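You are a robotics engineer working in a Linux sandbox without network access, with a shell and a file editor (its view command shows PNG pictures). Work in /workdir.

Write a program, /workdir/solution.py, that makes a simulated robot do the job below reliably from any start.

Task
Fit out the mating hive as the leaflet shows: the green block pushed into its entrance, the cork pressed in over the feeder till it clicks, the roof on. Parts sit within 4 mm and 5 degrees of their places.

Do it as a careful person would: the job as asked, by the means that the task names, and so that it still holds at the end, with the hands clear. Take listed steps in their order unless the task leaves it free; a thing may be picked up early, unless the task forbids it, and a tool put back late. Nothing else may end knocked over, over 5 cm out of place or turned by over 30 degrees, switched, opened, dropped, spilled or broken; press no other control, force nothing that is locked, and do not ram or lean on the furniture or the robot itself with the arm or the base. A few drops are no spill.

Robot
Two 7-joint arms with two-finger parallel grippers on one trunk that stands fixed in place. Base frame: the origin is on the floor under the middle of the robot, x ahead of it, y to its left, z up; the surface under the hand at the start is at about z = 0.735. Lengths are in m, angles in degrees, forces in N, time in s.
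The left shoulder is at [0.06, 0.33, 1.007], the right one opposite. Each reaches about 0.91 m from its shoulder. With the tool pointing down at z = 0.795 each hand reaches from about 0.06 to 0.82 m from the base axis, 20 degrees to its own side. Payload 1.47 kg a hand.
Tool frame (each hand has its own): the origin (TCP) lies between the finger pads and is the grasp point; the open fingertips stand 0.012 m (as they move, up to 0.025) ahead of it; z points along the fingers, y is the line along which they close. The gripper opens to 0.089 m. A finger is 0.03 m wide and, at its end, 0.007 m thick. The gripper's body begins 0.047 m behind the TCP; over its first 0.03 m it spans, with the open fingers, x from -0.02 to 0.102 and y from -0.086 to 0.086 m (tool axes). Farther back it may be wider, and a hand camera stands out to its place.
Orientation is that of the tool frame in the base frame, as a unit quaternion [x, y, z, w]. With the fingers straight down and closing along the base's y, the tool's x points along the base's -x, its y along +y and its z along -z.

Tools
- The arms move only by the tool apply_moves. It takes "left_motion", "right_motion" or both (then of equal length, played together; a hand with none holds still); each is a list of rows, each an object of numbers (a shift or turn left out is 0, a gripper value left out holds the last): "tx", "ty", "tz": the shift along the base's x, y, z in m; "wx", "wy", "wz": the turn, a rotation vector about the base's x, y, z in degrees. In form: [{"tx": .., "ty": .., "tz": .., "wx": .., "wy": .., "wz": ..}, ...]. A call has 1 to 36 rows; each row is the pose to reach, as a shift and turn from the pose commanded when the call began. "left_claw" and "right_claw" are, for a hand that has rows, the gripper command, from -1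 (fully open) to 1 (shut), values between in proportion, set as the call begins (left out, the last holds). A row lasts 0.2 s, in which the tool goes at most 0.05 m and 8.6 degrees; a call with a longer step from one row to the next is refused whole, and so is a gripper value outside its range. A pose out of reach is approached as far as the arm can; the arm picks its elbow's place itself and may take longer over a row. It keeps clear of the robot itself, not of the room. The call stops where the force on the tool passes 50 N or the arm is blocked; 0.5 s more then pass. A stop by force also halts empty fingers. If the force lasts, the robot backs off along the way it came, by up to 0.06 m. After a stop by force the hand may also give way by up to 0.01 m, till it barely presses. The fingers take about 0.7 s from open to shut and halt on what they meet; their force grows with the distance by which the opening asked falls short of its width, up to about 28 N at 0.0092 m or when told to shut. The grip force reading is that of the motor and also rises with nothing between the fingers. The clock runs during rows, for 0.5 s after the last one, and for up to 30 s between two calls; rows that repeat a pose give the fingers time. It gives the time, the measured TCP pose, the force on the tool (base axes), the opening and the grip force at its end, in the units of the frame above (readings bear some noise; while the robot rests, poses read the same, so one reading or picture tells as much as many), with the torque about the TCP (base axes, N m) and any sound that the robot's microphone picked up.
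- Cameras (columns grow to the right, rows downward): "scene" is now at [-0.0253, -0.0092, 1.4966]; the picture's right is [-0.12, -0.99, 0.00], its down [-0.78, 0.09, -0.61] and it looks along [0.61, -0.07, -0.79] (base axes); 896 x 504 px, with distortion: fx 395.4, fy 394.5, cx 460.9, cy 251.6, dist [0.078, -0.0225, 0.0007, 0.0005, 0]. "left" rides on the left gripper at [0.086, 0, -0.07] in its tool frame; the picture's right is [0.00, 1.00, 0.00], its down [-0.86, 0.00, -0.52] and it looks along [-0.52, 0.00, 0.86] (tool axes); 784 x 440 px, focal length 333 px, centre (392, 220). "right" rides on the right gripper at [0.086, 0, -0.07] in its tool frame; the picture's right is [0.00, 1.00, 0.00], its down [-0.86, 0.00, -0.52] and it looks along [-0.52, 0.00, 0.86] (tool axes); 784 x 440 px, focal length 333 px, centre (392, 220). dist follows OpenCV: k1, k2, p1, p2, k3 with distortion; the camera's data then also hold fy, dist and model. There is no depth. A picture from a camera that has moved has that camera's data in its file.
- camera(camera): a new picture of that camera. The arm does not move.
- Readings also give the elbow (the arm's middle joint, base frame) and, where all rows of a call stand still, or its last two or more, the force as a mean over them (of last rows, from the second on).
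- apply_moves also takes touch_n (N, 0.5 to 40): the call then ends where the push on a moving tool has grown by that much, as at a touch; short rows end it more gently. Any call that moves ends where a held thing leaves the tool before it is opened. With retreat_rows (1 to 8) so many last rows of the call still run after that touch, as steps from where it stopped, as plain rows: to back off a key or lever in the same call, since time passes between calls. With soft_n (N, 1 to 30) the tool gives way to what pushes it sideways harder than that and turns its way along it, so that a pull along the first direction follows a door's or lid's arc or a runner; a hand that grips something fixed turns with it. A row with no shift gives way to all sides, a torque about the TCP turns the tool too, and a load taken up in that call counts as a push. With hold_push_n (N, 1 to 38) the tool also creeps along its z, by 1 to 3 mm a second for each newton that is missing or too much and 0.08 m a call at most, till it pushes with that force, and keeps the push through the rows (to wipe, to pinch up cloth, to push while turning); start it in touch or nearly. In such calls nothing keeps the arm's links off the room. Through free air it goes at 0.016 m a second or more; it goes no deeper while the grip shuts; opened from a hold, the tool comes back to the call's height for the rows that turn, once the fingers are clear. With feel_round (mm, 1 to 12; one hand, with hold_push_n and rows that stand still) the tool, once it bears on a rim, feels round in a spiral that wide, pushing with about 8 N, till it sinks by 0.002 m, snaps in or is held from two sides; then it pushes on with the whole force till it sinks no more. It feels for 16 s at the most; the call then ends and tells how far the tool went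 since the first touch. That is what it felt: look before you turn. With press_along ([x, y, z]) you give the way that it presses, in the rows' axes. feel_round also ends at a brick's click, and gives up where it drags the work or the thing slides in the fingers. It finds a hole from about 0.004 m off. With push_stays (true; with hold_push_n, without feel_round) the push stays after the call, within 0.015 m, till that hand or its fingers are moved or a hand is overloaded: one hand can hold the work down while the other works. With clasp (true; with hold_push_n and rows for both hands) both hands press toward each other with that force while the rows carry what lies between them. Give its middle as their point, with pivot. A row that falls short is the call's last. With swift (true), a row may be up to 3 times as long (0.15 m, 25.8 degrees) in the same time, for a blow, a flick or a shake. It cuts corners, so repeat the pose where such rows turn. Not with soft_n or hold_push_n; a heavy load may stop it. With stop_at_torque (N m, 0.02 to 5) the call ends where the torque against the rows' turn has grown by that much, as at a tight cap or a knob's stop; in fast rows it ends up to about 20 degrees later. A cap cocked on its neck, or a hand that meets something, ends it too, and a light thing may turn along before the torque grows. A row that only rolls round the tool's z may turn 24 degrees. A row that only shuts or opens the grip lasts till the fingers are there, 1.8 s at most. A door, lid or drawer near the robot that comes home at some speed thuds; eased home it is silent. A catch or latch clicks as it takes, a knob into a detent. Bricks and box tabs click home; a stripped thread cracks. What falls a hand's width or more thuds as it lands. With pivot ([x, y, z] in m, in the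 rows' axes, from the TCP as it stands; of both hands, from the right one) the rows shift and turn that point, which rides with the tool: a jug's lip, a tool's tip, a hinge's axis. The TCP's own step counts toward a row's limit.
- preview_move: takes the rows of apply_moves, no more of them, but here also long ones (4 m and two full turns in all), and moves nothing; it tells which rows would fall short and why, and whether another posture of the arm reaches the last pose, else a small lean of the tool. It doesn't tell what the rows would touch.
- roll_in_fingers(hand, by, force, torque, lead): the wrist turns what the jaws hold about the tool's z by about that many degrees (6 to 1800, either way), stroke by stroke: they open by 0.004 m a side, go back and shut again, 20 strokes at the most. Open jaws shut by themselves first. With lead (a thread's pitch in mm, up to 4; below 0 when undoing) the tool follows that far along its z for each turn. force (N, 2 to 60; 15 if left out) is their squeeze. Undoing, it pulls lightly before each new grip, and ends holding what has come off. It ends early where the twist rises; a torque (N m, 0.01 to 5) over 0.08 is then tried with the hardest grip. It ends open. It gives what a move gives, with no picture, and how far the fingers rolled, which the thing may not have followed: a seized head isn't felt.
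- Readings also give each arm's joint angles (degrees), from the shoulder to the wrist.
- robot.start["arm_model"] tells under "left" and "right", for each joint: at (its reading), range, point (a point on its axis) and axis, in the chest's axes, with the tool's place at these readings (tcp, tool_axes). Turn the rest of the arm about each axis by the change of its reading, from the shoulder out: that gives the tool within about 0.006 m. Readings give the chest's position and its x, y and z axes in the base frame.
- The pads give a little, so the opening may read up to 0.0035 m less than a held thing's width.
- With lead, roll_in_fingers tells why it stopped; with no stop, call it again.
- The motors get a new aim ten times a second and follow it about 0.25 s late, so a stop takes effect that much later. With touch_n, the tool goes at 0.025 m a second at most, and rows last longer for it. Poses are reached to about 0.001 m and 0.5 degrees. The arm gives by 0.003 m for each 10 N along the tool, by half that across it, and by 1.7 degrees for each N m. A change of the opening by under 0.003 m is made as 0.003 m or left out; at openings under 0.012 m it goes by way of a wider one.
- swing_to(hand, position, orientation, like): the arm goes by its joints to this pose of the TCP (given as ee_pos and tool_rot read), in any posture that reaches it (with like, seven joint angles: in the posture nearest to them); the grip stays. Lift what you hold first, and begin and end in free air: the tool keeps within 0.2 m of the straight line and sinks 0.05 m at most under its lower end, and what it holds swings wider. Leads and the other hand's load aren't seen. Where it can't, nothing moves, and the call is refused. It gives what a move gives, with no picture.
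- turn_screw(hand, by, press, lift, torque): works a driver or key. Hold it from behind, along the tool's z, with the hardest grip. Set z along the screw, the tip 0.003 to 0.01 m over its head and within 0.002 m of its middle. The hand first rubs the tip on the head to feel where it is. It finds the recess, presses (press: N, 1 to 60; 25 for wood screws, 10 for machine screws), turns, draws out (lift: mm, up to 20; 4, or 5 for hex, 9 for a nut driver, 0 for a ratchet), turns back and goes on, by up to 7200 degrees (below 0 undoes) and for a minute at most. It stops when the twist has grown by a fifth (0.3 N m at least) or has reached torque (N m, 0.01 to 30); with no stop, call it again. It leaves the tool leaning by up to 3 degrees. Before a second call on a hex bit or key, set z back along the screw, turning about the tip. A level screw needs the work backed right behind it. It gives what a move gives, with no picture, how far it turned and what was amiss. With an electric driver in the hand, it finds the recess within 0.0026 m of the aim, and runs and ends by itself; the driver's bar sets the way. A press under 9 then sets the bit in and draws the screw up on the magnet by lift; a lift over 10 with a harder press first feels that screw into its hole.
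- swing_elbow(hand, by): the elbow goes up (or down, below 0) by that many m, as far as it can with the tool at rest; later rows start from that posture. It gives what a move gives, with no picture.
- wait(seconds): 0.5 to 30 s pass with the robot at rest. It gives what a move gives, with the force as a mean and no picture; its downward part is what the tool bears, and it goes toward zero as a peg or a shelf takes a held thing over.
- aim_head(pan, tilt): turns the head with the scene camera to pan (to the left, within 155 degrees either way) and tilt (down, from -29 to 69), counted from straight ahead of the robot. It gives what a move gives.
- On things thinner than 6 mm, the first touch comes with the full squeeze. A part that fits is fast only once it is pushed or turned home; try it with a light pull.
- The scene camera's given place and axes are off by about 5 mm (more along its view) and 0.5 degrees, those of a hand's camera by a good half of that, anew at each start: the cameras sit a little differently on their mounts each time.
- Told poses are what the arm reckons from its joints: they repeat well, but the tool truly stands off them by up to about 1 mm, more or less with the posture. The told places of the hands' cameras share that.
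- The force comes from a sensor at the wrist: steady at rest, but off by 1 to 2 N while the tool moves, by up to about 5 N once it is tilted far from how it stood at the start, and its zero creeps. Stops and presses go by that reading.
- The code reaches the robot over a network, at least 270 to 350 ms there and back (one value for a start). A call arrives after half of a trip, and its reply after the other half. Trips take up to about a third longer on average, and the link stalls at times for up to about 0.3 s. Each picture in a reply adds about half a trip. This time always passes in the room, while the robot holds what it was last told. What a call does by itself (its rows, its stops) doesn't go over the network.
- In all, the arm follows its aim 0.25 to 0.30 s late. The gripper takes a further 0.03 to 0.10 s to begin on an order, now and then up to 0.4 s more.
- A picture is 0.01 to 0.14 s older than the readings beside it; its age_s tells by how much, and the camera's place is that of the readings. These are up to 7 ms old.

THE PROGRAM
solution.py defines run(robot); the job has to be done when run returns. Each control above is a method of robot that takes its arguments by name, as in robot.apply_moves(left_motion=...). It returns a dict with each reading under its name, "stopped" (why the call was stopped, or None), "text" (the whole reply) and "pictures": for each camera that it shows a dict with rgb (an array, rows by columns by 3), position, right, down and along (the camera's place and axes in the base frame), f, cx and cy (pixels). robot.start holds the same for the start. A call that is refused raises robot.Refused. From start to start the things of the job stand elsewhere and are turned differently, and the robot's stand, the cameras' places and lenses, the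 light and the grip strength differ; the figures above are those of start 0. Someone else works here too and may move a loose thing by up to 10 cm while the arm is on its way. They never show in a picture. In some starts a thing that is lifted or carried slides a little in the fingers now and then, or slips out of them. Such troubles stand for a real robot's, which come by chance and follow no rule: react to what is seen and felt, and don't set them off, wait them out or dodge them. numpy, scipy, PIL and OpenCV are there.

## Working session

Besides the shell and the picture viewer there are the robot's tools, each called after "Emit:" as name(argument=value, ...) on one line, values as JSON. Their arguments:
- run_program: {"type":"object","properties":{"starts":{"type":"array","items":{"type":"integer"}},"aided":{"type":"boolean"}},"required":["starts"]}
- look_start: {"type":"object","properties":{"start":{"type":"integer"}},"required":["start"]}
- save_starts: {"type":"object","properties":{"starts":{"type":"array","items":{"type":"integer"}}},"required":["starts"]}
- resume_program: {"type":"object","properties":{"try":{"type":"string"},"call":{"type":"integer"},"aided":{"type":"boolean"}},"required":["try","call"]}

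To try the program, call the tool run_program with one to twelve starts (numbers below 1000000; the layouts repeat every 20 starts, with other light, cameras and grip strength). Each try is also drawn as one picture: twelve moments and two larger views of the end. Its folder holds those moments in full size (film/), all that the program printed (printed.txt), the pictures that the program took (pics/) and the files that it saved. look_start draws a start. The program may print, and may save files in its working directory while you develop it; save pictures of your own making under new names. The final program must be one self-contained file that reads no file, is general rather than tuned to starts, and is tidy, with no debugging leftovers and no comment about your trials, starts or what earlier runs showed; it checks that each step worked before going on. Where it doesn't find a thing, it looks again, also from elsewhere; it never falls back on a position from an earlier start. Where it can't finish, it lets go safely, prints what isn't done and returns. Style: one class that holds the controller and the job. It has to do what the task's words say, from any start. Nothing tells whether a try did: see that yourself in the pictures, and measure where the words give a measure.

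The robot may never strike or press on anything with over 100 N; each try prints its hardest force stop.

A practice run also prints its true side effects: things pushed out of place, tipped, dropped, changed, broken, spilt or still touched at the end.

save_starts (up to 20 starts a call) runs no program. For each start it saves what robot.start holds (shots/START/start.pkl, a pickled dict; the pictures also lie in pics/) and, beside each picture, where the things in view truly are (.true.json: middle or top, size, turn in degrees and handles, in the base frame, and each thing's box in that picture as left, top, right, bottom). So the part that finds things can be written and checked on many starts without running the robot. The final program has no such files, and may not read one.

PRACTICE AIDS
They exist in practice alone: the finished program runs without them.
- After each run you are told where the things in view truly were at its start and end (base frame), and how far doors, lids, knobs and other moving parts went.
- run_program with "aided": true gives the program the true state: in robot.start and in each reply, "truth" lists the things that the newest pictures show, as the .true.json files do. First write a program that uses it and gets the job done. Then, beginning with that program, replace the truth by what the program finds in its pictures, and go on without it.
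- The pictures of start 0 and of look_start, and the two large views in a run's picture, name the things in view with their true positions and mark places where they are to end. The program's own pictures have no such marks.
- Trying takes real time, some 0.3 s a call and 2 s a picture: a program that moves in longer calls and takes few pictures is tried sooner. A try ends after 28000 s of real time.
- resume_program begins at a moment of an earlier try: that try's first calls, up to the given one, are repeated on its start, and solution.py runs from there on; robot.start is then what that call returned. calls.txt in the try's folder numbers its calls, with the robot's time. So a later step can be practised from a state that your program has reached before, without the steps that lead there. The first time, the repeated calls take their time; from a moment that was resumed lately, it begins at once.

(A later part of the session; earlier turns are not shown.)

```bash
cd /workdir && sed -n 900,1250p solution.py
```

```text
              (0, 0, LEDGE), aside=90),
        thing("cork", cork_solids(), 2, "cork", cork_grips(), (HOLE_X, 0, LEDGE), range(0, 360, 20)),
        thing("roof", roof_solids(), 5, "felt",
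              grips((0, 0, 75), 90, 18, 44) + grips((0, 0, 78), 90, 18, 44, (-15, 15)),
              (0, 0, RIM - 14), (0, 180), aside=130, slack=7)]}
    for name, place in RACK_PLACES.items():
        things[name].base, things[name].place = things["rack"], place
    return things


# ---------------------------------------------------------------- the job

Setback = RuntimeError
# Rounds of views straight down: the camera's x, its way out from the middle of the table, and its heading.
OVERVIEWS = ([(470, 265, 0), (580, 265, -20)], [(500, 0, -20), (680, 150, -10)], [(380, 480, 20), (600, 480, 10)])
SURE = 0.72
CELLS = np.pad(pixel_grid((100, -900), (900, 700), 10), ((0, 0), (0, 0), (0, 1)), constant_values=TABLE)


class HiveFitter:
    """Controls both arms and works through the leaflet."""

    def __init__(self, robot):
        self.robot = robot
        self.things = make_things()
        self.parts = [thing for thing in self.things.values() if thing.seats]
        self.hive, self.rack, self.leaflet = (self.things[name] for name in ("hive", "rack", "leaflet"))
        self.hands = [Record(side=side, out=out, offset=np.zeros(3), mount=np.eye(4), holds=None, doubts=False)
                      for side, out in (("left", 1), ("right", -1))]
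        self.balances = {camera: colour_balance(picture) for camera, picture in robot.start["pictures"].items()}
        self.ground = None
        self.snags = []
        self.clicked = False
        self.take_in(robot.start)
        for hand in self.hands:
            hand.aim = hand.pose

    # ---- readings and motion

    def take_in(self, reply):
        """Notes a reply's readings. A hand's `offset` brings them in line with its camera's pose."""
        self.reply = reply
        self.clicked |= any(sound in str(reply.get("heard")) for sound in ("snap", "click"))
        for hand in self.hands:
            hand.elbow_roll = abs(reply[f"{hand.side}_joint angles"][2])
            hand.told = 1000 * np.array(reply[f"{hand.side}_ee_pos"])
            hand.opening = 1000 * reply[f"{hand.side}_grip_width"]
            hand.force = np.array(reply[f"{hand.side}_contact_force"])
            hand.pose = pose(hand.told + hand.offset,
                             Rotation.from_quat(reply[f"{hand.side}_tool_rot"]).as_rotvec(degrees=True))
        self.follow()

    def follow(self):
        """Lets held things go with their hand, and the others with what they sit in."""
        for hand in self.hands:
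            if hand.holds:
                hand.holds.pose = hand.pose @ inv(hand.grasp)
        for thing in self.parts:
            if thing.base:
                thing.pose = None if thing.base.pose is None else thing.base.pose @ thing.place

    def other(self, hand):
        return self.hands[hand is self.hands[0]]

    def holder(self, thing):
        return next((hand for hand in self.hands if hand.holds is thing), None)

    def move(self, hand, path, opening=None, step=40.0, pause=0, **options):
        """Takes the tool through a list of poses. Tells whether it got to the last one."""
        start = pose(hand.offset) @ hand.aim
        poses = [start] * pause
        for a, b in zip([start] + path, path):
            distance, angle = apart(a, b)
            count = max(1, int(np.ceil(max(distance / step, angle / 8))))
            poses += [between(a, b, k / count) for k in range(1, count + 1)]
        if opening is not None:
            options[f"{hand.side}_claw"] = float(np.clip(1 - 2 * opening / OPEN, -1, 1))
        arrived = True
        while poses and arrived:
            count = next((k for k, p in enumerate(poses) if k == 36 or apart(start, p)[1] > 170), len(poses))
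            rows = [np.r_[(p - start)[:3, 3] / 1000, turn_of(p @ inv(start))].tolist() for p in poses[:count]]
            options[f"{hand.side}_motion"] = [dict(zip(("tx", "ty", "tz", "wx", "wy", "wz"), row)) for row in rows]
            self.take_in(self.robot.apply_moves(**options))
            sent, end, poses = [start] + poses[:count], poses[count - 1], poses[count:]
            load = norm(hand.force)
            arrived = not self.reply["stopped"] and near(hand.pose, end, 5 + load, 3 + load / 8)
            if self.reply["stopped"] and "touch_n" in options:
                end = nearest_on(sent, hand.pose)
            elif not arrived:
                end = hand.pose
            start, hand.aim = end, pose(-hand.offset) @ end
            self.check_grip(hand)
        return arrived

    def nudge(self, hand, way, **options):
        """Shifts the tool from where it was last told to be."""
        return self.move(hand, [pose(hand.offset + way) @ hand.aim], **options)

    def set_fingers(self, hand, opening):
        self.move(hand, [], opening, pause=1)

    def sink(self, hand, goal, touch=4.0, step=5.0):
        """Goes gently to a pose. Tells whether it got there without touching anything."""
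        return self.move(hand, [goal], step=step, touch_n=touch)

    def swing(self, hand, goal):
        """Goes to a pose by the joints, ending with the elbow up."""
        like = [-hand.out * bearing(hand.side, goal), 0, 0, 110, 0, 70, hand.out * twist(hand.side, goal)]
        try:
            self.take_in(self.robot.swing_to(
                hand=hand.side, position=((goal[:3, 3] - hand.offset) / 1000).tolist(),
                orientation=Rotation.from_matrix(goal[:3, :3]).as_quat().tolist(), like=list(map(float, like))))
        except self.robot.Refused:
            return False
        hand.aim = pose(-hand.offset) @ hand.pose
        return near(hand.pose, goal, 8, 4)

    def cruising(self, tool, load=None, grasp=None):
        """The same pose, high enough for the hand and its load to pass over everything, even a lost thing."""
        tops = [carried(t.pose, t.shape.corners)[:, 2].max() for t in self.obstacles(load, self.leaflet)]
        tops += [TABLE + RIM + np.ptp(t.shape.corners[:, 2]) for t in self.things.values()
                 if t.pose is None and t.last is not None]
        low = carried(tool, hand_corners())[:, 2].min() - 3
        if load:
            low = min(low, carried(tool @ inv(grasp), load.shape.corners)[:, 2].min())
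        return raised(tool, max(0, max(tops + [TABLE + RIM]) + 15 - low))

    def above(self, hand, tool):
        return self.cruising(tool, hand.holds, hand.holds and hand.grasp)

    def rise(self, hand):
        goal = self.above(hand, pose(hand.offset) @ hand.aim)
        if goal[2, 3] > hand.pose[2, 3] + 2:
            self.move(hand, [goal], step=20)

    def travel(self, hand, goal, opening=None):
        """Rises, crosses over with the wrist rolling the way that it can, and sinks to the goal."""
        self.rise(hand)
        start, end = self.above(hand, hand.pose), self.above(hand, goal)
        roll = np.diff([twist(hand.side, tool) + bearing(hand.side, tool) for tool in (start, end)])[0]
        path = []
        for share in np.linspace(0, 1, int(max(apart(start, end)[0] / 36, abs(roll) / 7)) + 2)[1:-1]:
            tool = self.above(hand, spun(between(start, spun(end, -roll), share), roll * share))
            inward = pose(5 * unit((SHOULDERS[hand.side] - tool[:3, 3]) * (1, 1, 0)))
            while stretch(hand.side, tool) > 636:
                tool = inward @ tool
            path.append(tool)
        pause = max(0, 3 - len(path)) if opening is not None and abs(opening - hand.opening) > 5 else 0
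        if not self.move(hand, path + [end] * (1 + pause), opening):
            if norm(hand.force) > 8:
                raise Setback("the hand met something on its way")
            self.nudge(hand, (0, 0, 60))
            if not (self.swing(hand, raised(end, 50)) and self.move(hand, [end])):
                raise Setback("the arm doesn't get there")
        if end[2, 3] > goal[2, 3] + 0.3 and not self.sink(hand, goal):
            raise self.snag(goal, "the hand met something on its way down")

    def park(self, hand):
        """Takes an empty hand out of the way, with its elbow up; a loaded one waits over the table."""
        rest = shifted(330, 530 * hand.out, 1080) @ turned(z=180) @ DOWN
        if hand.holds:
            rest = pose((420, 330 * hand.out, TABLE), turn_of(hand.pose))
            rest = self.above(hand, spun(rest, 180 - heading(rest)))
        if not near(hand.pose, rest, 20, 20):
            self.travel(hand, rest, None if hand.holds else OPEN)
        if hand.elbow_roll > 40 and not hand.holds:
            self.swing(hand, rest)

    def check_grip(self, hand):
        """Notices a thing that has left the fingers."""
        told = "left the tool" in str(self.reply["stopped"])
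        if hand.holds and (told or hand.opening < max(hand.grip.width - 6, 0.6)):
            lost, hand.holds, hand.doubts = hand.holds, None, False
            raise self.lose(lost, f"the {lost.name} slipped out of the fingers")

    def lose(self, thing, reason, fallen=True):
        """Forgets where a thing is, and gives the setback."""
        thing.last, thing.fallen = carried(thing.pose, thing.shape.middle), fallen and bool(thing.seats)
        thing.pose = thing.base = None
        self.follow()
        return Setback(reason)

    def snag(self, tool, reason, weight=1):
        """Notes a tool pose that didn't work, so that plans keep away from it, and gives the setback."""
        self.snags += [tool] * weight
        return Setback(reason)

    # ---- seeing

    def view_of(self, camera, picture):
        view = make_view(picture, *self.balances[camera])
        for hand in self.hands:
            if hand.side == camera:
                view.pose = view.told @ hand.mount
                hand.pose = view.told @ inv(CAMERA)
                hand.offset = hand.pose[:3, 3] - hand.told
                hand.lens = dict(focal=view.focal, centre=view.centre, size=view.size)
                view.hiders = [(finger_shape(round(hand.opening)), hand.pose)]
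        self.follow()
        return view

    def look(self, camera):
        return self.view_of(camera, self.robot.camera(camera=camera)["pictures"][camera])

    def obstacles(self, *but):
        """The things whose poses are known, without the given ones and what sits in them."""
        return [t for t in self.things.values()
                if t.pose is not None and not any(b is not None and (t is b or t.base is b) for b in but)]

    def past_things(self, view, *but):
        """The view with all known things, but for the given ones, as hiders."""
        return changed(view, hiders=view.hiders + [(t.shape, t.pose) for t in self.obstacles(*but)])

    def whole(self, thing):
        """The shape of a thing together with the parts that sit in it."""
        inner = [(colour, carried(part.place, corners))
                 for part in self.parts if part.base is thing for colour, corners in part.solids]
        return make_shape(thing.solids + inner, 4) if inner else thing.shape

    def calibrate(self, hand, views):
        """Finds how the camera sits on its hand from the outline of the open fingers."""
        solids = finger_solids(OPEN)
        pads = make_shape([s for k, s in enumerate(solids) if k % 5 < 3], 1.0)
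        links = make_shape([s for k, s in enumerate(solids) if k % 5 >= 3])

        def fitted(start, rounds):
            tool = changed(unknown(inv(CAMERA), (3, 3, 3, 0.4, 0.4, 0.4)), pose=start)
            for reaches in rounds:
                sightings = [(changed(v, hiders=[(links, v.pose @ tool.pose)]), pads, [tool]) for v in views]
                tool.count = sum(found.count for found in adjust([tool], sightings, reaches))
            return tool

        best = inv(CAMERA)
        for across, along, rounds in ((3, (-9, -3, 3, 9), [(22, 16), (10, 5), (3, 2)]),
                                      (1, (-2, 0, 2), [(4, 3), (2,)])):
            fits = [fitted(shifted(x, 0, z) @ best, rounds) for x in (-across, 0, across) for z in along]
            best = max(fits, key=lambda fit: fit.count).pose
        hand.mount = inv(best @ CAMERA)
        for view in views:
            view.pose = view.told @ hand.mount

    def search(self, view, thing):
        """The best match for a thing standing anywhere on the table in this view, or None."""
        shape, view = self.whole(thing), self.past_things(view, thing)
        starts = standing_poses(view, shape, thing.colour, range(0, 360 // len(thing.turns), 10))
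        results = [match([view], shape, start) for start in starts]
        if results and len(thing.turns) == 1 and thing.grips:
            results = [right_way_round([view], shape, best_of(results))]
        return best_of([r for r in results if r.share > 0.48 and r.colour > 0.45 and r.shown > 0.1 and r.count > 20])

    def confirm(self, view, thing):
        """The match for a thing close to where it is thought to be, or None."""
        shape, views = self.whole(thing), [self.past_things(view, thing)]
        result = match(views, shape, thing.pose, reaches=(6, 3, 2, 2))
        if result.share < 0.7:
            result = best_of([result, match(views, shape, thing.pose, reaches=(24, 12, 6, 3, 2))])
        if thing.name == "board":
            result = right_way_round(views, shape, result)
        return result if result.share * result.colour > 0.27 and result.count > 20 else None

    def put(self, thing, where):
        """Notes a thing's new pose; of those that look the same, the one nearest to the old pose."""
        old = where if thing.pose is None else thing.pose
        thing.pose = min((where @ turned(z=turn) for turn in thing.turns), key=lambda p: apart(p, old)[1])
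        if thing.base:
            thing.place = inv(thing.base.pose) @ thing.pose
        self.follow()

    def observe(self, view, thing):
        """Brings a thing's pose up to date from a close view."""
        may_lie = bool(thing.base) or thing.fallen
        result = self.confirm(view, thing)
        if not may_lie and not (result and result.share > SURE):
            result = best_of([result, self.search(view, thing)])
        if not result:
            raise self.lose(thing, f"the {thing.name} isn't where it was", may_lie)
        self.put(thing, result.pose)

    def observe_held(self, view, hand):
        """Measures how the part lies between the fingers, where it may have slid down and swung.

        Of a frame and the block only the slide can be told, and the excluder is too thin even for that.
        """
        shape, view = hand.holds.shape, self.past_things(view, hand.holds)
        crossing = np.abs(shape.tangents @ hand.grasp[:3, 1]) > 0.7
        ends = changed(shape, points=shape.points[crossing], tangents=shape.tangents[crossing])
        plumb = turned(y=np.degrees(np.arctan2(-hand.pose[2, 0], -hand.pose[2, 2])))
        spread, drops = (1, 0.5, 3, 0.3, 2, 0.3), (0, 5, 10, -5)
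        if hand.holds.name == "excluder":
            spread, drops = (0.01, 0.5, 0.01, 0.3, 0.01, 0.3), [0]
        elif hand.holds.name in (*RACK_PLACES, "block") and not hand.grip.slanted:
            spread = (0.5, 0.5, 3, 0.3, 0.01, 0.3)
        options = []
        for drop in drops:
            slide = unknown(shifted(z=drop), spread)
            chain = [inv(view.pose) @ hand.pose @ plumb, slide, inv(hand.grasp @ plumb)]
            share = adjust([slide], [(view, shape, chain)], (9, 4, 2))[0].share
            share += adjust([unknown(np.eye(4), ANYHOW)], [(view, ends, chain)], [2])[0].share / 2
            options.append((share - abs(slide.pose[2, 3]) / 100, slide.pose))
        hand.grasp = hand.grasp @ plumb @ inv(plumb @ max(options, key=lambda option: option[0])[1])
        self.follow()

    def vantages(self, hand, point, back=0):
        """The poses within reach from which the hand's camera looks at a point from close by, or from farther back."""
        tools = [self.cruising(pose(point, (0, 0, yaw)) @ raised(DOWN, 60) @ shifted(x=back) @ turned(y=tilt))
                 for yaw in range(0, 360, 30) for tilt in (0, 20)]
        return [tool for tool in tools if strain(hand.side, tool) < np.inf]

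    def look_at(self, hand, thing, tool):
        """A close view of a thing: from above the given pose, unless it shows far better from elsewhere."""
        tool = self.cruising(raised(tool, 60))
        tools = sorted(self.vantages(hand, carried(thing.pose, thing.shape.middle)), key=lambda t: apart(t, tool)[1])
        if strain(hand.side, tool) < np.inf or not tools:
            tools.insert(0, tool)
        if thing.name == "excluder":  # Seen from beyond its ends, its shiny edges mislead.
            tools = [t for t in tools if abs((inv(thing.pose) @ t @ CAMERA)[1, 3]) < 51] or tools
        views = [Record(pose=t @ CAMERA, hiders=[(finger_shape(round(OPEN)), t)], **hand.lens) for t in tools]
        doubts = [vagueness(self.past_things(view, thing), thing.shape, thing.pose, FLAT) for view in views]
        self.travel(hand, next(t for t, doubt in zip(tools, doubts) if doubt <= 2.2 * min(doubts)), OPEN)
        return self.look(hand.side)

    def overview(self, hand, x, out, turn):
        """A view straight down from high above the table."""
        camera = shifted(x, out * hand.out - 75, 1240) @ turned(z=180 + turn * hand.out) @ DOWN @ turned(z=90)
        self.travel(hand, camera @ inv(CAMERA), OPEN)
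        return self.look(hand.side)

    def survey(self):
        """Looks over the table, from more places if need be, till the pose of every thing is known."""
        first = self.ground is None
        views = {hand.side: [self.view_of(hand.side, self.robot.start["pictures"][hand.side])] if first else []
                 for hand in self.hands}
        for hand in self.hands:
            self.park(hand)
        scene = self.look("scene")
        sought = [t for t in self.things.values() if t is not self.leaflet and not t.base and not self.holder(t)
                  and (t.grips or t.pose is None)]
        for viewpoints in OVERVIEWS:
            for hand in self.hands:
                if not hand.holds:
                    self.park(self.other(hand))
                    views[hand.side] += [self.overview(hand, *viewpoint) for viewpoint in viewpoints]
                    if first:
                        self.calibrate(hand, views[hand.side])
            for thing in sought:
                self.locate(thing, views["left"] + views["right"])
            for thing in sought:
                if thing.pose is None and thing.last is not None and thing.seats:
                    self.hunt(thing, views["left"] + views["right"])
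            sought = [thing for thing in sought if thing.pose is None]
            if not sought:
```

```bash
cd /workdir && sed -n 1250,1560p solution.py
```

```text
            if not sought:
                break
        if self.leaflet.pose is None:
            self.locate_leaflet([scene] + views["left"] + views["right"])
        if first:
            self.chart_ground(views["left"] + views["right"])

    def chart_ground(self, views):
        """Maps where things may be set down: among the things and on the bare wood beside them."""
        corners = np.vstack([carried(t.pose, t.shape.corners)[:, :2] for t in self.obstacles()])
        sides = ConvexHull(corners).equations
        among = np.max(CELLS[..., :2] @ sides[:, :2].T + sides[:, 2], axis=-1) < 20
        pixels = [project(view, carried(inv(view.pose), CELLS)) for view in views]
        wood = np.max([likeness(tint_of(sample(view, p)) - view.cast, "table") * inside(view, p)
                       for view, p in zip(views, pixels)], axis=0)
        beside = (cv2.blur(wood, (3, 3)) > 0.75) & (np.abs(CELLS[..., 0] - corners[:, 0].min() - 150) < 150)
        self.ground = 10 * cv2.distanceTransform((among | beside).astype(np.uint8), cv2.DIST_L2, 5)

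    def locate_leaflet(self, views):
        rough = find_leaflet(views)
        if rough is not None:
            sheet = unknown(rough, (15, 15, 0.1, 0.1, 0.1, 3))
            adjust([sheet], [(self.past_things(view), self.leaflet.shape, [inv(view.pose), sheet]) for view in views],
                   (14, 8, 4))
            self.leaflet.pose = sheet.pose

    def locate(self, thing, views):
        """Finds a thing where it was, or standing elsewhere. One that no view could show keeps its pose."""
        result = None
        if thing.pose is not None:
            result = best_of(r for r in (self.confirm(view, thing) for view in views) if r and r.share > 0.5)
            shown = max(colour_match(self.past_things(view, thing), thing.shape, thing.pose)[1] for view in views)
            if not result and shown < 0.3:
                return
        if not thing.fallen and not (result and result.share > SURE):
            result = best_of([result] + [self.search(view, thing) for view in views])
        if result:
            self.put(thing, result.pose)
        elif thing.pose is not None:
            self.lose(thing, "", thing.fallen)

    def hunt(self, part, overviews):
        """Finds a part that may lie anyhow, from close by at the likeliest places."""
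        overviews = [self.past_things(view) for view in overviews]
        close, far = ([pose(carried(where, part.shape.middle))
                       for where in tumbled_poses(overviews, part.shape, part.last, radius)] for radius in (200, 900))
        # Lying flat, the feeder shows where its mouth is only from aside.
        back, rolls = (110, (-135, -45, 45, 135)) if part.name == "feeder" else (0, (-90, 0, 90))
        for place in islice(distinct(close[:1] + [pose(part.last)] + far, 70, 1), 4):
            point = np.r_[place[:2, 3], TABLE + 50]
            hand = min(self.hands, key=lambda h: norm(point - SHOULDERS[h.side]) + 1000 * bool(h.holds))
            tools = self.vantages(hand, point, back)
            if not tools:
                continue
            self.park(self.other(hand))
            views = []
            for roll in rolls:
                self.travel(hand, min(tools, key=lambda t: abs(twist(hand.side, t) - roll) + lean(t)), OPEN)
                views.append(self.look(hand.side))
            part.pose = self.pin_down(part, views, point)
            if part.pose is not None:
                return

    def pin_down(self, part, views, point):
        """The pose near a point, in any attitude, that several close views bear out for a part; or None."""
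        for base in (self.hive, self.rack):
            result = base.pose is not None and best_of(self.confirm(view, base) for view in views)
            if result and near(result.pose, base.pose, 6, 3):
                self.put(base, result.pose)
        views = [self.past_things(view) for view in views]
        seats = [self.hive.pose @ seat for seat in part.seats[:1] if self.hive.pose is not None]
        starts = tumbled_poses(views, part.shape, point, 140) + seats + [slot for _, slot in self.free_slots(part)]

        def merit(result):
            return result.count * result.share * result.colour

        results = [match(views, part.shape, start, ANYHOW, (14, 8, 4, 2)) for start in starts]
        for result in sorted(results, key=merit)[-2:]:
            middle = pose(part.shape.middle)
            results += [match(views, part.shape, result.pose @ middle @ pose(turn=turn) @ inv(middle), ANYHOW)
                        for turn in 180 * np.eye(3)]
        best = max(results, key=merit, default=None)
        if not (best and best.share > 0.45 and best.colour > 0.55 and best.count > 60):
            return None
        if part.name == "feeder":
            return match(views, part.shape, web_right_way(views, part.shape, best.pose), ANYHOW, (4, 2)).pose
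        return slots_right_way(views, part.shape, best.pose) if part.name == "excluder" else best.pose

    # ---- planning

    @staticmethod
    def spare_room(tool, opening, obstacles):
        """The room that the hand has to spare in this pose; below 0 it is too near something."""
        spare = 8.0
        for points, margin in ((finger_shape(round(opening)).points, 0.8), (wrist_points(), 4)):
            points = carried(tool, points)
            spare = min([spare, points[:, 2].min() - TABLE - margin]
                        + [room(points, t.shape, t.pose, 14) - margin for t in obstacles])
            if spare < 0:
                break
        return spare

    def effort(self, hand, tools, top, opening, obstacles):
        """The cost of working in these tool poses after coming down from `top`; infinite where it can't be done."""
        snags = sum(any(near(snag, tool, 20, 12) for tool in tools) for snag in self.snags)
        cost, spare = max(strain(hand.side, tool) for tool in tools + [top]) + (0, 4, np.inf)[min(snags, 2)], np.inf
        for tool in tools:
            if cost == np.inf or spare < 0:
                return np.inf
            spare = min(spare, self.spare_room(tool, opening, obstacles))
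        return cost + 2 / (1 + spare) if spare >= 0 else np.inf

    def pick_cost(self, hand, thing, where, grip):
        """The cost of taking a thing at `where`, or of setting it down there."""
        tool = where @ grip.tool
        if strain(hand.side, tool) == np.inf:
            return np.inf
        around = self.obstacles(thing) + [Record(shape=self.whole(thing), pose=where)]
        top = self.cruising(approach(tool, grip), thing, grip.tool)
        return (tool[2, 1] / 0.3) ** 2 + self.effort(hand, [tool, approach(tool, grip)], top, grip.opening, around)

    def seat_cost(self, hand, part, seat, grip):
        where = self.hive.pose @ seat
        before = where @ shifted(y=-22) if part.name == "block" else raised(where, 25)
        if (grip.slanted or strain(hand.side, where @ grip.tool) == np.inf
                or self.crowded(part.shape, before, 4, part, self.hive)):
            return np.inf
        top = self.cruising(before @ grip.tool, part, grip.tool)
        return self.effort(hand, [where @ grip.tool, before @ grip.tool], top, grip.width + 5, self.obstacles(part))

    def crowded(self, shape, where, margin, *but):
        """Whether a shape in this pose comes within a margin of the known things, but for the given ones."""
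        points = carried(where, shape.points)
        return any(room(points, t.shape, t.pose) < margin or room(carried(t.pose, t.shape.points), shape, where, 1) < 0
                   for t in self.obstacles(*but))

    def to_edge(self, points):
        """How far the outermost of the points lies within the charted ground."""
        cells = np.round((np.atleast_2d(points) - CELLS[0, 0])[:, 1::-1] / 10)
        return self.ground[tuple(np.clip(cells, 0, np.array(self.ground.shape) - 1).astype(int).T)].min()

    def picks(self, thing, handles=None):
        """The ways to take a thing as it lies, the best first."""
        holder = self.holder(thing)
        if holder:
            return [Record(hand=holder, grip=changed(holder.grip, tool=holder.grasp), cost=0.0)]
        found = [Record(hand=hand, grip=grip, cost=grip.cost + self.pick_cost(hand, thing, thing.pose, grip))
                 for hand, grip in product(self.hands, handles or thing.grips + thing.rescue * thing.fallen)]
        return sorted((pick for pick in found if pick.cost < np.inf), key=lambda pick: pick.cost)

    def direct_plan(self, part, picks):
        """The best of the picks with which the part can go into the hive, with its seat; or None."""
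        best = None
        for pick, seat in product(picks, part.seats):
            if best and pick.cost > best.cost - 0.5:
                break
            cost = pick.cost + self.seat_cost(pick.hand, part, seat, pick.grip)
            if cost < (best.cost if best else np.inf):
                best = Record(thing=part, hand=pick.hand, grip=pick.grip, seat=seat, spot=None, cost=cost)
        return best

    def free_slots(self, part):
        """The empty places for a frame or the excluder in the rack and in the hive, as (base, pose)."""
        places = [(base, place) for name in RACK_PLACES if name[:5] == part.name[:5]
                  for base, place in ((self.rack, RACK_PLACES[name]), (self.hive, self.things[name].seats[0]))]
        return [(base, base.pose @ place) for base, place in places if base.pose is not None
                and not any(near(base.pose @ place, t.pose, 15, 181) for t in self.obstacles(part))]

    def table_spots(self, part, rest):
        """The poses, turned as `rest`, in which a part can lie on the open table; the handiest come first."""
        corners = carried(rest, part.shape.corners - part.shape.middle)
        rest = raised(rest, TABLE - corners[:, 2].min()) @ pose(-part.shape.middle)
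        cells, to_edge = CELLS[::4, ::4, :2].reshape(-1, 2), self.ground[::4, ::4].ravel()
        way = norm(cells - self.hive.pose[:2, 3], axis=1) + norm(cells - (400, 0), axis=1)
        order = np.argsort(way - 3 * np.minimum(to_edge, 120))
        cells = cells[order][to_edge[order] > np.ptp(corners[:, :2], axis=0).min() / 2 + 10]
        spots = (shifted(*cell) @ turned(z=yaw) @ rest for cell in cells for yaw in range(0, 360, 45))
        return (spot for spot in spots
                if self.to_edge(carried(spot, part.shape.corners)) and not self.crowded(part.shape, spot, 20, part))

    def parking_places(self, part, picks, rest):
        """Where a part can be set down, turned as `rest`: the base, the pose and the picks that are fit for it."""
        middle, thin = pose(part.shape.middle), part.name == "excluder"
        square = [pick for pick in picks if not (pick.grip.slanted or pick.hand.doubts or slant(rest) > 1)]
        for (base, slot), turn in product(self.free_slots(part), part.turns):
            if base is self.rack or not thin:
                yield base, slot @ turned(z=turn) @ middle @ rest @ inv(middle), picks if thin else square
        if not thin:
            yield from ((None, spot, picks) for spot in islice(self.table_spots(part, rest), 240))

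    def parking_plans(self, part, picks, rest=np.eye(4)):
        """For each free slot and spot, the best of the picks with which a part can be set down, turned as `rest`."""
        picks = [pick for pick in picks if lean(rest @ pick.grip.tool) < MOST_LEAN][:20]
        for base, spot, able in self.parking_places(part, picks, rest) if picks else []:
            risk = 0 if base else 4 * (part.name in RACK_PLACES) + max(0, 120 - self.to_edge(spot[:3, 3])) / 20
            plans = [Record(thing=part, hand=p.hand, grip=p.grip, base=base, spot=spot,
                            cost=p.cost + risk + self.pick_cost(p.hand, part, spot, p.grip)) for p in able]
            yield from [plan for plan in sorted(plans, key=lambda plan: plan.cost)[:1] if plan.cost < np.inf]

    def relay_plan(self, part, picks, onward, rest=np.eye(4)):
        """How to set a part down, turned as `rest`, where one of the onward picks can take it over; or None."""
        onward = [pick for pick in onward if lean(rest @ pick.grip.tool) < MOST_LEAN]
        options = []
        for plan in self.parking_plans(part, picks, rest) if onward else []:
            plan.cost += min(p.cost + self.pick_cost(p.hand, part, plan.spot, p.grip) for p in onward)
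            if plan.cost < np.inf:
                options.append(plan)
            if len(options) == 10:
                break
        return min(options, key=lambda plan: plan.cost, default=None)

    def all_picks(self, grips):
        return [Record(hand=hand, grip=grip, cost=grip.cost) for hand, grip in product(self.hands, grips)]

    def part_plan(self, part):
        """How to bring a part into the hive, or else to a spot from which it can go there; or None."""
        picks = self.picks(part)
        onward = (self.direct_plan(part, [pick]) for pick in self.all_picks(part.grips))
        return self.direct_plan(part, picks) or self.relay_plan(part, picks, filter(None, onward))

    def righting_plan(self, part):
        """How to stand a held or fallen part upright, or else lay it on its side or its head on the way there."""
        picks = self.picks(part)
        plan, goals = next(self.parking_plans(part, picks), None), [np.eye(4)]
        for rests in (part.sides, [turned(x=180)]):
            onward = self.all_picks(g for g in part.rescue if any(lean(goal @ g.tool) < MOST_LEAN for goal in goals))
            plan = plan or next(filter(None, (self.relay_plan(part, picks, onward, rest) for rest in rests)), None)
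            goals = rests
        return plan

    def slide_plan(self, thing, part):
        """The least slide of the hive, or of the fallen part itself, after which the part can be handled; or None."""
        picks, middle = self.picks(thing, thing.drags), pose(thing.shape.middle)
        steps, turns = range(-125, 126, 25), [0] + [way * t for t in (14, 28, 45, 65, 90, 130, 175) for way in (1, -1)]
        moves = sorted(product(steps, steps, turns), key=lambda move: norm(np.divide(move, (45, 45, 28))))
        for move in moves[1:] if picks else []:
            way = [spun(shifted(x, y) @ thing.pose @ middle, turn) @ inv(middle)
                   for x, y, turn in np.outer((1, 0.8, 0.6, 0.4, 0.2), move)]
            ends = [laid_flat(thing.shape, where) if thing.drags else where for where in way[:2]]
            if (not self.to_edge(carried(ends[0], thing.shape.corners)) or self.crowded(thing.shape, ends[0], 8, thing)
                    or any(self.crowded(thing.shape, raised(where, 4), 2, thing) for where in way[1:])):
                continue
            able = (p for p in picks if all(self.pick_cost(p.hand, thing, where, p.grip) < np.inf for where in way))
            pick = next(able, None)
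            if pick and all(self.can_handle(part, thing, end) for end in ends):
                return Record(thing=thing, hand=pick.hand, grip=pick.grip, base=None, spot=ends[0], cost=pick.cost)
        return None

    def can_handle(self, part, thing, where):
        """Whether there would be a plan for the part if a thing were in this pose."""
        here, thing.pose = thing.pose, where
        self.follow()
        plan = self.part_plan(part) or part.fallen and self.righting_plan(part)
        thing.pose = here
        self.follow()
        return bool(plan)

    def plan(self, part):
        """The next move for a part: into the hive, to a better spot, out of the hand, or of the hive itself."""
        missing = [t.name for t in (self.hive, self.rack, part) if t.pose is None]
        if missing:
            raise Setback(f"the {missing[0]} can't be found")
        holder = self.holder(part)
        plan = holder and holder.doubts and self.righting_plan(part) or self.part_plan(part)
        if not plan and (holder or part.fallen):
            plan = self.righting_plan(part)
        if not plan and not holder:
            plan = part.fallen and part.drags and self.slide_plan(part, part) or self.slide_plan(self.hive, part)
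        if not plan:
            raise Setback(f"there is no room to fit the {part.name}")
        return plan

    # ---- handling

    def take(self, hand, thing, grip):
        """Looks at a thing from above and, unless it lies otherwise than planned, closes the fingers on it."""
        planned = thing.pose
        self.observe(self.look_at(hand, thing, planned @ grip.tool), thing)
        if len(thing.turns) > 2:
            thing.pose = thing.pose @ turned(z=yaw_of(inv(thing.pose) @ planned))
        if not near(thing.pose, planned, 6, 4):
            return False
        goal = thing.pose @ grip.tool
        entry = approach(goal, grip)
        self.travel(hand, entry if norm((entry - goal)[:2, 3]) > 1 else self.above(hand, goal), grip.opening)
        if not self.sink(hand, goal, step=2.0 if grip.slanted else 5.0) and not near(hand.pose, goal, 2.5, 3):
            self.move(hand, [raised(entry, max(0, hand.pose[2, 3] - goal[2, 3]))], step=10)
            raise self.snag(goal, f"the fingers met something on their way to the {thing.name}")
        self.set_fingers(hand, 0)
        if not max(grip.width - 5, 0.6) < hand.opening < grip.width + 3:
            self.set_fingers(hand, grip.opening)
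            self.move(hand, [entry], step=10)
            raise self.lose(thing, f"the fingers missed the {thing.name}", thing.fallen or bool(thing.base))
        off = inv(goal) @ hand.pose
        hand.holds, hand.grip = thing, grip
        hand.grasp = grip.tool @ pose(off[:3, 3] * (1, 0, 1), turn_of(off) * (0, 1, 0))
        loose, thing.base, thing.fallen = thing.fallen or thing.name == "block", None, False
        if loose:
            self.work_free(hand)
        return True

    def work_free(self, hand):
        """Draws the held part sideways where it would rub on other things on its way up."""
        part, others = hand.holds, self.obstacles(hand.holds)
        points = np.vstack([carried(part.pose, part.shape.points),
                            carried(hand.pose, finger_shape(round(hand.grip.width)).points)])

        def rubbing(shift):
            way = [(*shift * share, 1) for share in (0.3, 0.6, 1)] + [(*shift, z) for z in (6, 15, 30, 60, 90)]
            return norm(shift) / 5 + sum(4 - room(points + p, t.shape, t.pose, 4) for p in way for t in others)
```

```bash
cd /workdir && sed -n 1560,1846p solution.py
```

```text
        ways = [turned(z=yaw_of(part.pose) + yaw)[:2, 0] for yaw in range(0, 360, 45)]
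        shift = min((size * way for size in (0, 6, 12, 24) for way in ways), key=rubbing)
        if shift.any():
            self.nudge(hand, (*shift, 0.5), step=2)

    def let_go(self, hand):
        hand.holds, hand.doubts = None, False
        self.set_fingers(hand, hand.grip.width + 5)
        self.move(hand, [approach(pose(hand.offset) @ hand.aim, hand.grip)], step=8)
        self.rise(hand)

    def peeking(self, hand, tool):
        """A pose beside this one from which the camera sees past the held part."""
        part = hand.holds
        sides = [self.above(hand, tool @ shifted(y=way * part.aside)) for way in (-1, 1)]
        return min(sides, key=lambda side: strain(hand.side, side) + norm(side[:2, 3] - SHOULDERS[hand.side][:2]) / 100
                   + 9 * self.crowded(part.shape, side @ inv(hand.grasp), 12, part))

    def line_up(self, hand, base, place):
        """Brings the held part above a place in the hive or the rack, checking both by sight."""
        for _ in range(3):
            goal = self.above(hand, base.pose @ place @ hand.grasp)
            self.travel(hand, self.peeking(hand, goal) if hand.holds.aside else goal)
            view = self.look(hand.side)
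            self.observe_held(view, hand)
            self.observe(view, base)
            if near(goal, self.above(hand, base.pose @ place @ hand.grasp), 10, 4):
                return
            if base is self.hive and self.seat_cost(hand, hand.holds, place, self.picks(hand.holds)[0].grip) == np.inf:
                break
        raise Setback(f"the {hand.holds.name} can't be lined up")

    def look_again(self, hand, base):
        """Renews the poses of the held part and its goal from close by, as far as they show."""
        view = self.look(hand.side)
        self.observe_held(view, hand)
        result = self.confirm(view, base)
        if result and near(result.pose, base.pose, 6, 3):
            self.put(base, result.pose)

    def jiggle(self, hand):
        """Circles with a light push, wider and wider, till a part that rests on an edge sinks. Tells if it did."""
        start, angles = pose(hand.offset) @ hand.aim, np.radians(np.arange(0, 541, 30))
        for radius in (1.8, 3.0, 4.2):
            circle = [shifted(radius * np.cos(a), radius * np.sin(a), -2.2) @ start for a in angles]
            self.move(hand, circle + [raised(start, -2.2)] * 2)
            if hand.pose[2, 3] < start[2, 3] - 1.3:
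                return True
        return False

    def lower_into(self, hand, base, place):
        """Lowers the held part till it rests in its place, feeling about for the way in."""
        part = hand.holds
        for _ in range(2):
            self.line_up(hand, base, place)
            self.travel(hand, self.above(hand, base.pose @ place @ hand.grasp))
            if part.name.startswith("frame") and self.sink(hand, base.pose @ raised(place, 32) @ hand.grasp):
                self.look_again(hand, base)
            goal = base.pose @ place @ hand.grasp
            self.move(hand, [raised(goal, hand.pose[2, 3] - goal[2, 3])], step=10)
            for _ in range(4):
                if self.sink(hand, raised(goal, -9), 3.5, 3.5):
                    break
                if hand.pose[2, 3] - goal[2, 3] < part.slack:
                    return self.let_go(hand)
                if not self.jiggle(hand):
                    break
        hand.doubts = True
        raise self.snag(goal, f"the {part.name} doesn't go into its place")

    def slide_block(self, hand, seat):
        """Sets the block on the landing board, lets it settle flat and slides its tongue into the entrance."""
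        before = shifted(y=-22) @ seat
        self.line_up(hand, self.hive, seat)
        self.travel(hand, self.hive.pose @ raised(before, 6) @ hand.grasp)
        self.look_again(hand, self.hive)
        self.move(hand, [self.hive.pose @ raised(before, 4) @ hand.grasp], step=3)
        in_air = self.sink(hand, self.hive.pose @ raised(before, -6) @ hand.grasp, 2, 1.2)
        if in_air or hand.holds.pose[2, 3] > (self.hive.pose @ seat)[2, 3] + 5:
            hand.doubts = True
            raise Setback("the block doesn't come to rest on the landing board")
        self.set_fingers(hand, hand.grip.width + 5)
        self.set_fingers(hand, 0)
        self.nudge(hand, 23 * self.hive.pose[:3, 1], step=2)
        self.let_go(hand)

    def push_block(self, hand, seat):
        """Pushes the block home from behind with shut fingers, if there is room for that."""
        block = self.things["block"]
        gap = (seat - inv(self.hive.pose) @ block.pose)[1, 3]
        back = pose(-(gap + 8) * self.hive.pose[:3, 1])
        ends = [self.hive.pose @ seat @ grip.tool for grip in grips((0, -33, 17), 0, 0, 0, (-8, -16, -22, 15, 22, 30))]
        costs = [self.effort(hand, [end, back @ end], self.cruising(back @ end), 0, self.obstacles(block))
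                 + apart(end, hand.pose)[1] / 30 for end in ends]
        if min(costs) == np.inf:
            return
        end = ends[np.argmin(costs)]
        self.travel(hand, back @ end, 0)
        self.move(hand, [end], step=1.5)
        self.nudge(hand, -6 * self.hive.pose[:3, 1], step=3)
        block.pose = self.hive.pose @ seat

    def press_cork(self, hand, seat):
        """Presses the cork down with shut fingers, harder and harder till it clicks."""
        top = self.hive.pose @ seat @ shifted(z=24)
        tools = [top @ turned(z=yaw) @ DOWN @ turned(y=tilt) @ shifted(x=12 * np.sign(tilt), z=-fingertip(0))
                 for yaw in range(0, 360, 30) for tilt in (0, 12, 24)]
        tool = min(tools, key=lambda t: lean(t) / 6 + apart(t, hand.pose)[1] / 90
                   + self.effort(hand, [raised(t, 6)], raised(t, 60), 0, self.obstacles()))
        self.travel(hand, raised(tool, 25), 0)
        rest = hand.force
        if self.sink(hand, raised(tool, -6), 3, 2):
            raise Setback("the cork isn't in the hole")
        pressing = True
        while pressing and not self.clicked and norm(hand.force - rest) < 47 and hand.pose[2, 3] > tool[2, 3] - 12:
            pressing = self.nudge(hand, (0, 0, -1.5 if norm(hand.force - rest) > 32 else -4), step=2)
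        self.nudge(hand, (0, 0, 50), step=8)

    def inspect(self, hand, part, seat):
        """Looks at a part that has been let go in the hive, and gives its pose there."""
        view = self.look_at(hand, part, raised(hand.pose, -35))
        hive = self.confirm(view, self.hive)
        if hive:
            self.put(self.hive, hive.pose)
        views, home = [self.past_things(view, part)], self.hive.pose @ seat
        results = [match(views, part.shape, home, SEATED, (5, 3, 2, 2)),
                   match(views, part.shape, raised(part.pose, (home - part.pose)[2, 3]), BESIDE, (16, 8, 4, 2)),
                   match(views, part.shape, part.pose, ANYHOW, (20, 10, 5, 2))]
        bottom = carried(home, part.shape.corners)[:, 2].min()
        results = results[:2] + [r for r in results[2:] if carried(r.pose, part.shape.corners)[:, 2].min() > bottom - 3]
        result = next(r for r in results if r.count >= 0.8 * max(r.count for r in results))
        if part.name == "board":
            result = right_way_round(views, part.shape, result)
        if result.share < 0.3:
            raise self.lose(part, f"the {part.name} didn't stay in the hive")
        part.pose = result.pose
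        return inv(self.hive.pose) @ part.pose

    def fit_block(self, hand, block, seat):
        self.slide_block(hand, seat)
        place = self.inspect(hand, block, seat)
        for _ in range(3):
            if near(place, seat, 1.8, 3) or abs((place - seat)[0, 3]) > 5:
                break
            self.push_block(hand, seat)
            before, place = place, self.inspect(hand, block, seat)
            if near(place, before, 1.5, 5):
                break
        return place

    def fit_cork(self, hand, cork, seat):
        """Puts the cork into the board's hole and presses it; the click tells that it is home."""
        board = self.things["board"]
        place, self.clicked = board.place @ inv(board.seats[0]) @ seat, False
        self.lower_into(hand, self.hive, place)
        for _ in range(3):
            if not self.clicked and near(self.inspect(hand, cork, place), place, 6, 181):
                self.press_cork(hand, place)
        if not self.clicked:
            raise self.lose(cork, "the cork doesn't click")
        return place

    def fit(self, hand, seat):
        """Puts the held part into its seat and checks that it sits there."""
        part = hand.holds
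        if part.name == "block":
            place = self.fit_block(hand, part, seat)
        elif part.name == "cork":
            place = seat = self.fit_cork(hand, part, seat)
        else:
            self.lower_into(hand, self.hive, seat)
            place = self.inspect(hand, part, seat)
        if not self.accept(part, place, seat):
            raise self.lose(part, f"the {part.name} doesn't sit right")

    def accept(self, part, place, seat):
        """Notes a part as fitted if this pose in the hive is close enough to its seat. Tells whether it is."""
        place = raised(place, max(0, (seat - place)[2, 3]))
        cocked = part.aside and np.ptp(carried(place, box(100, 60, [0]))[:, 2]) > 4
        if near(place, seat, 3.5, 4) and not cocked:
            part.base, part.place, part.fitted = self.hive, place, True
        return part.fitted

    def found_in_seat(self, part):
        """Whether a part that had got lost has turned up right in its seat. The cork would still need its click."""
        found = part.fallen and part.name != "cork" and part.pose is not None and self.hive.pose is not None
        return found and any(self.accept(part, inv(self.hive.pose) @ part.pose, seat) for seat in part.seats)

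    def set_down(self, hand, base, spot):
        """Sets the held part down on the table or in a slot, or slides the held hive."""
        thing = hand.holds
        if thing is self.hive:
            self.move(hand, [spot @ hand.grasp], step=8)
            self.let_go(hand)
            self.observe(self.look_at(hand, thing, hand.pose), thing)
        elif base:
            place = inv(base.pose) @ spot
            self.lower_into(hand, base, place)
            thing.base, thing.place, thing.fallen = base, place, bool(slant(spot) > 10)
            self.follow()
        else:
            self.travel(hand, self.above(hand, spot @ hand.grasp))
            self.observe_held(self.look(hand.side), hand)
            goal = spot @ hand.grasp
            self.travel(hand, self.above(hand, goal))
            in_air = self.sink(hand, raised(goal, 8), 3) and self.sink(hand, raised(goal, -12), 1.5, 1.5)
            if in_air or not near(hand.pose, goal, 18, 5):
                raise self.snag(goal, f"the {thing.name} can't be set down there", 2)
            self.let_go(hand)
            thing.pose, thing.fallen = spot, thing.name in RACK_PLACES or bool(slant(spot) > 10)

    def drag(self, hand, part, grip, spot):
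        """Slides a part to a spot with the fingertips pressed on it."""
        tool = part.pose @ grip.tool
        self.travel(hand, raised(tool, 12), grip.opening)
        if self.sink(hand, raised(tool, -12), 3, 2) or not near(hand.pose, tool, 9, 5):
            raise self.snag(tool, f"the {part.name} doesn't lie as it seemed to")
        self.move(hand, [raised(spot @ grip.tool, (hand.pose - tool)[2, 3])], step=6, pause=4, hold_push_n=6)
        self.nudge(hand, (0, 0, 30), step=10)
        hand.aim, part.pose = pose(-hand.offset) @ hand.pose, spot

    def carry_out(self, plan):
        self.park(self.other(plan.hand))
        if plan.hand.elbow_roll > 60 and not plan.hand.holds:
            self.park(plan.hand)
        if plan.grip.width is None:
            self.drag(plan.hand, plan.thing, plan.grip, plan.spot)
        elif plan.hand.holds or self.take(plan.hand, plan.thing, plan.grip):
            if plan.spot is None:
                self.fit(plan.hand, plan.seat)
            else:
                self.set_down(plan.hand, plan.base, plan.spot)

    def install(self, part):
        """Works on a part till it is fitted; after a setback it looks over the table and plans anew."""
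        self.snags, setbacks, unsure = [], 0, self.ground is None
        for _ in range(24):
            try:
                if unsure:
                    self.survey()
                unsure = False
                if not self.found_in_seat(part):
                    self.carry_out(self.plan(part))
            except (Setback, self.robot.Refused):
                setbacks, unsure = setbacks + 1, True
                if setbacks == 8:
                    raise
            if part.fitted:
                return
        raise Setback(f"the {part.name} can't be brought to the hive")

    def order_notches(self):
        """Gives the notches farthest from the rack to the first frames, so the nearer stay free to pass them on."""
        frames = [part for part in self.parts if part.name.startswith("frame")]
        seats = sorted((f.seats for f in frames), key=lambda s: -apart(self.hive.pose @ s[0], self.rack.pose)[0])
        for frame, frame_seats in zip(frames, seats):
            frame.seats = frame_seats

    def clear_off(self, hand):
        """Sets down what a hand still holds, if need be right where it is, and takes the hand away."""
        with suppress(Setback, self.robot.Refused):
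            if hand.holds and hand.holds.seats and self.hive.pose is not None:
                for plan in islice(self.parking_plans(hand.holds, self.picks(hand.holds)), 1):
                    self.set_down(hand, plan.base, plan.spot)
        with suppress(Setback, self.robot.Refused):
            if hand.holds:
                self.sink(hand, raised(hand.pose, TABLE - hand.pose[2, 3]))
                self.let_go(hand)
        with suppress(Setback, self.robot.Refused):
            self.park(hand)

    def run(self):
        try:
            for part in self.parts:
                if part.name == "frame 1":
                    self.order_notches()
                if not part.fitted:
                    self.install(part)
        except Exception as trouble:  # Whatever it was, the hands have to let go and clear off.
            print(f"Stopped: {trouble}. Not fitted: {', '.join(p.name for p in self.parts if not p.fitted)}.")
        for hand in sorted(self.hands, key=lambda hand: not hand.holds):
            self.clear_off(hand)


def run(robot):
    HiveFitter(robot).run()
```

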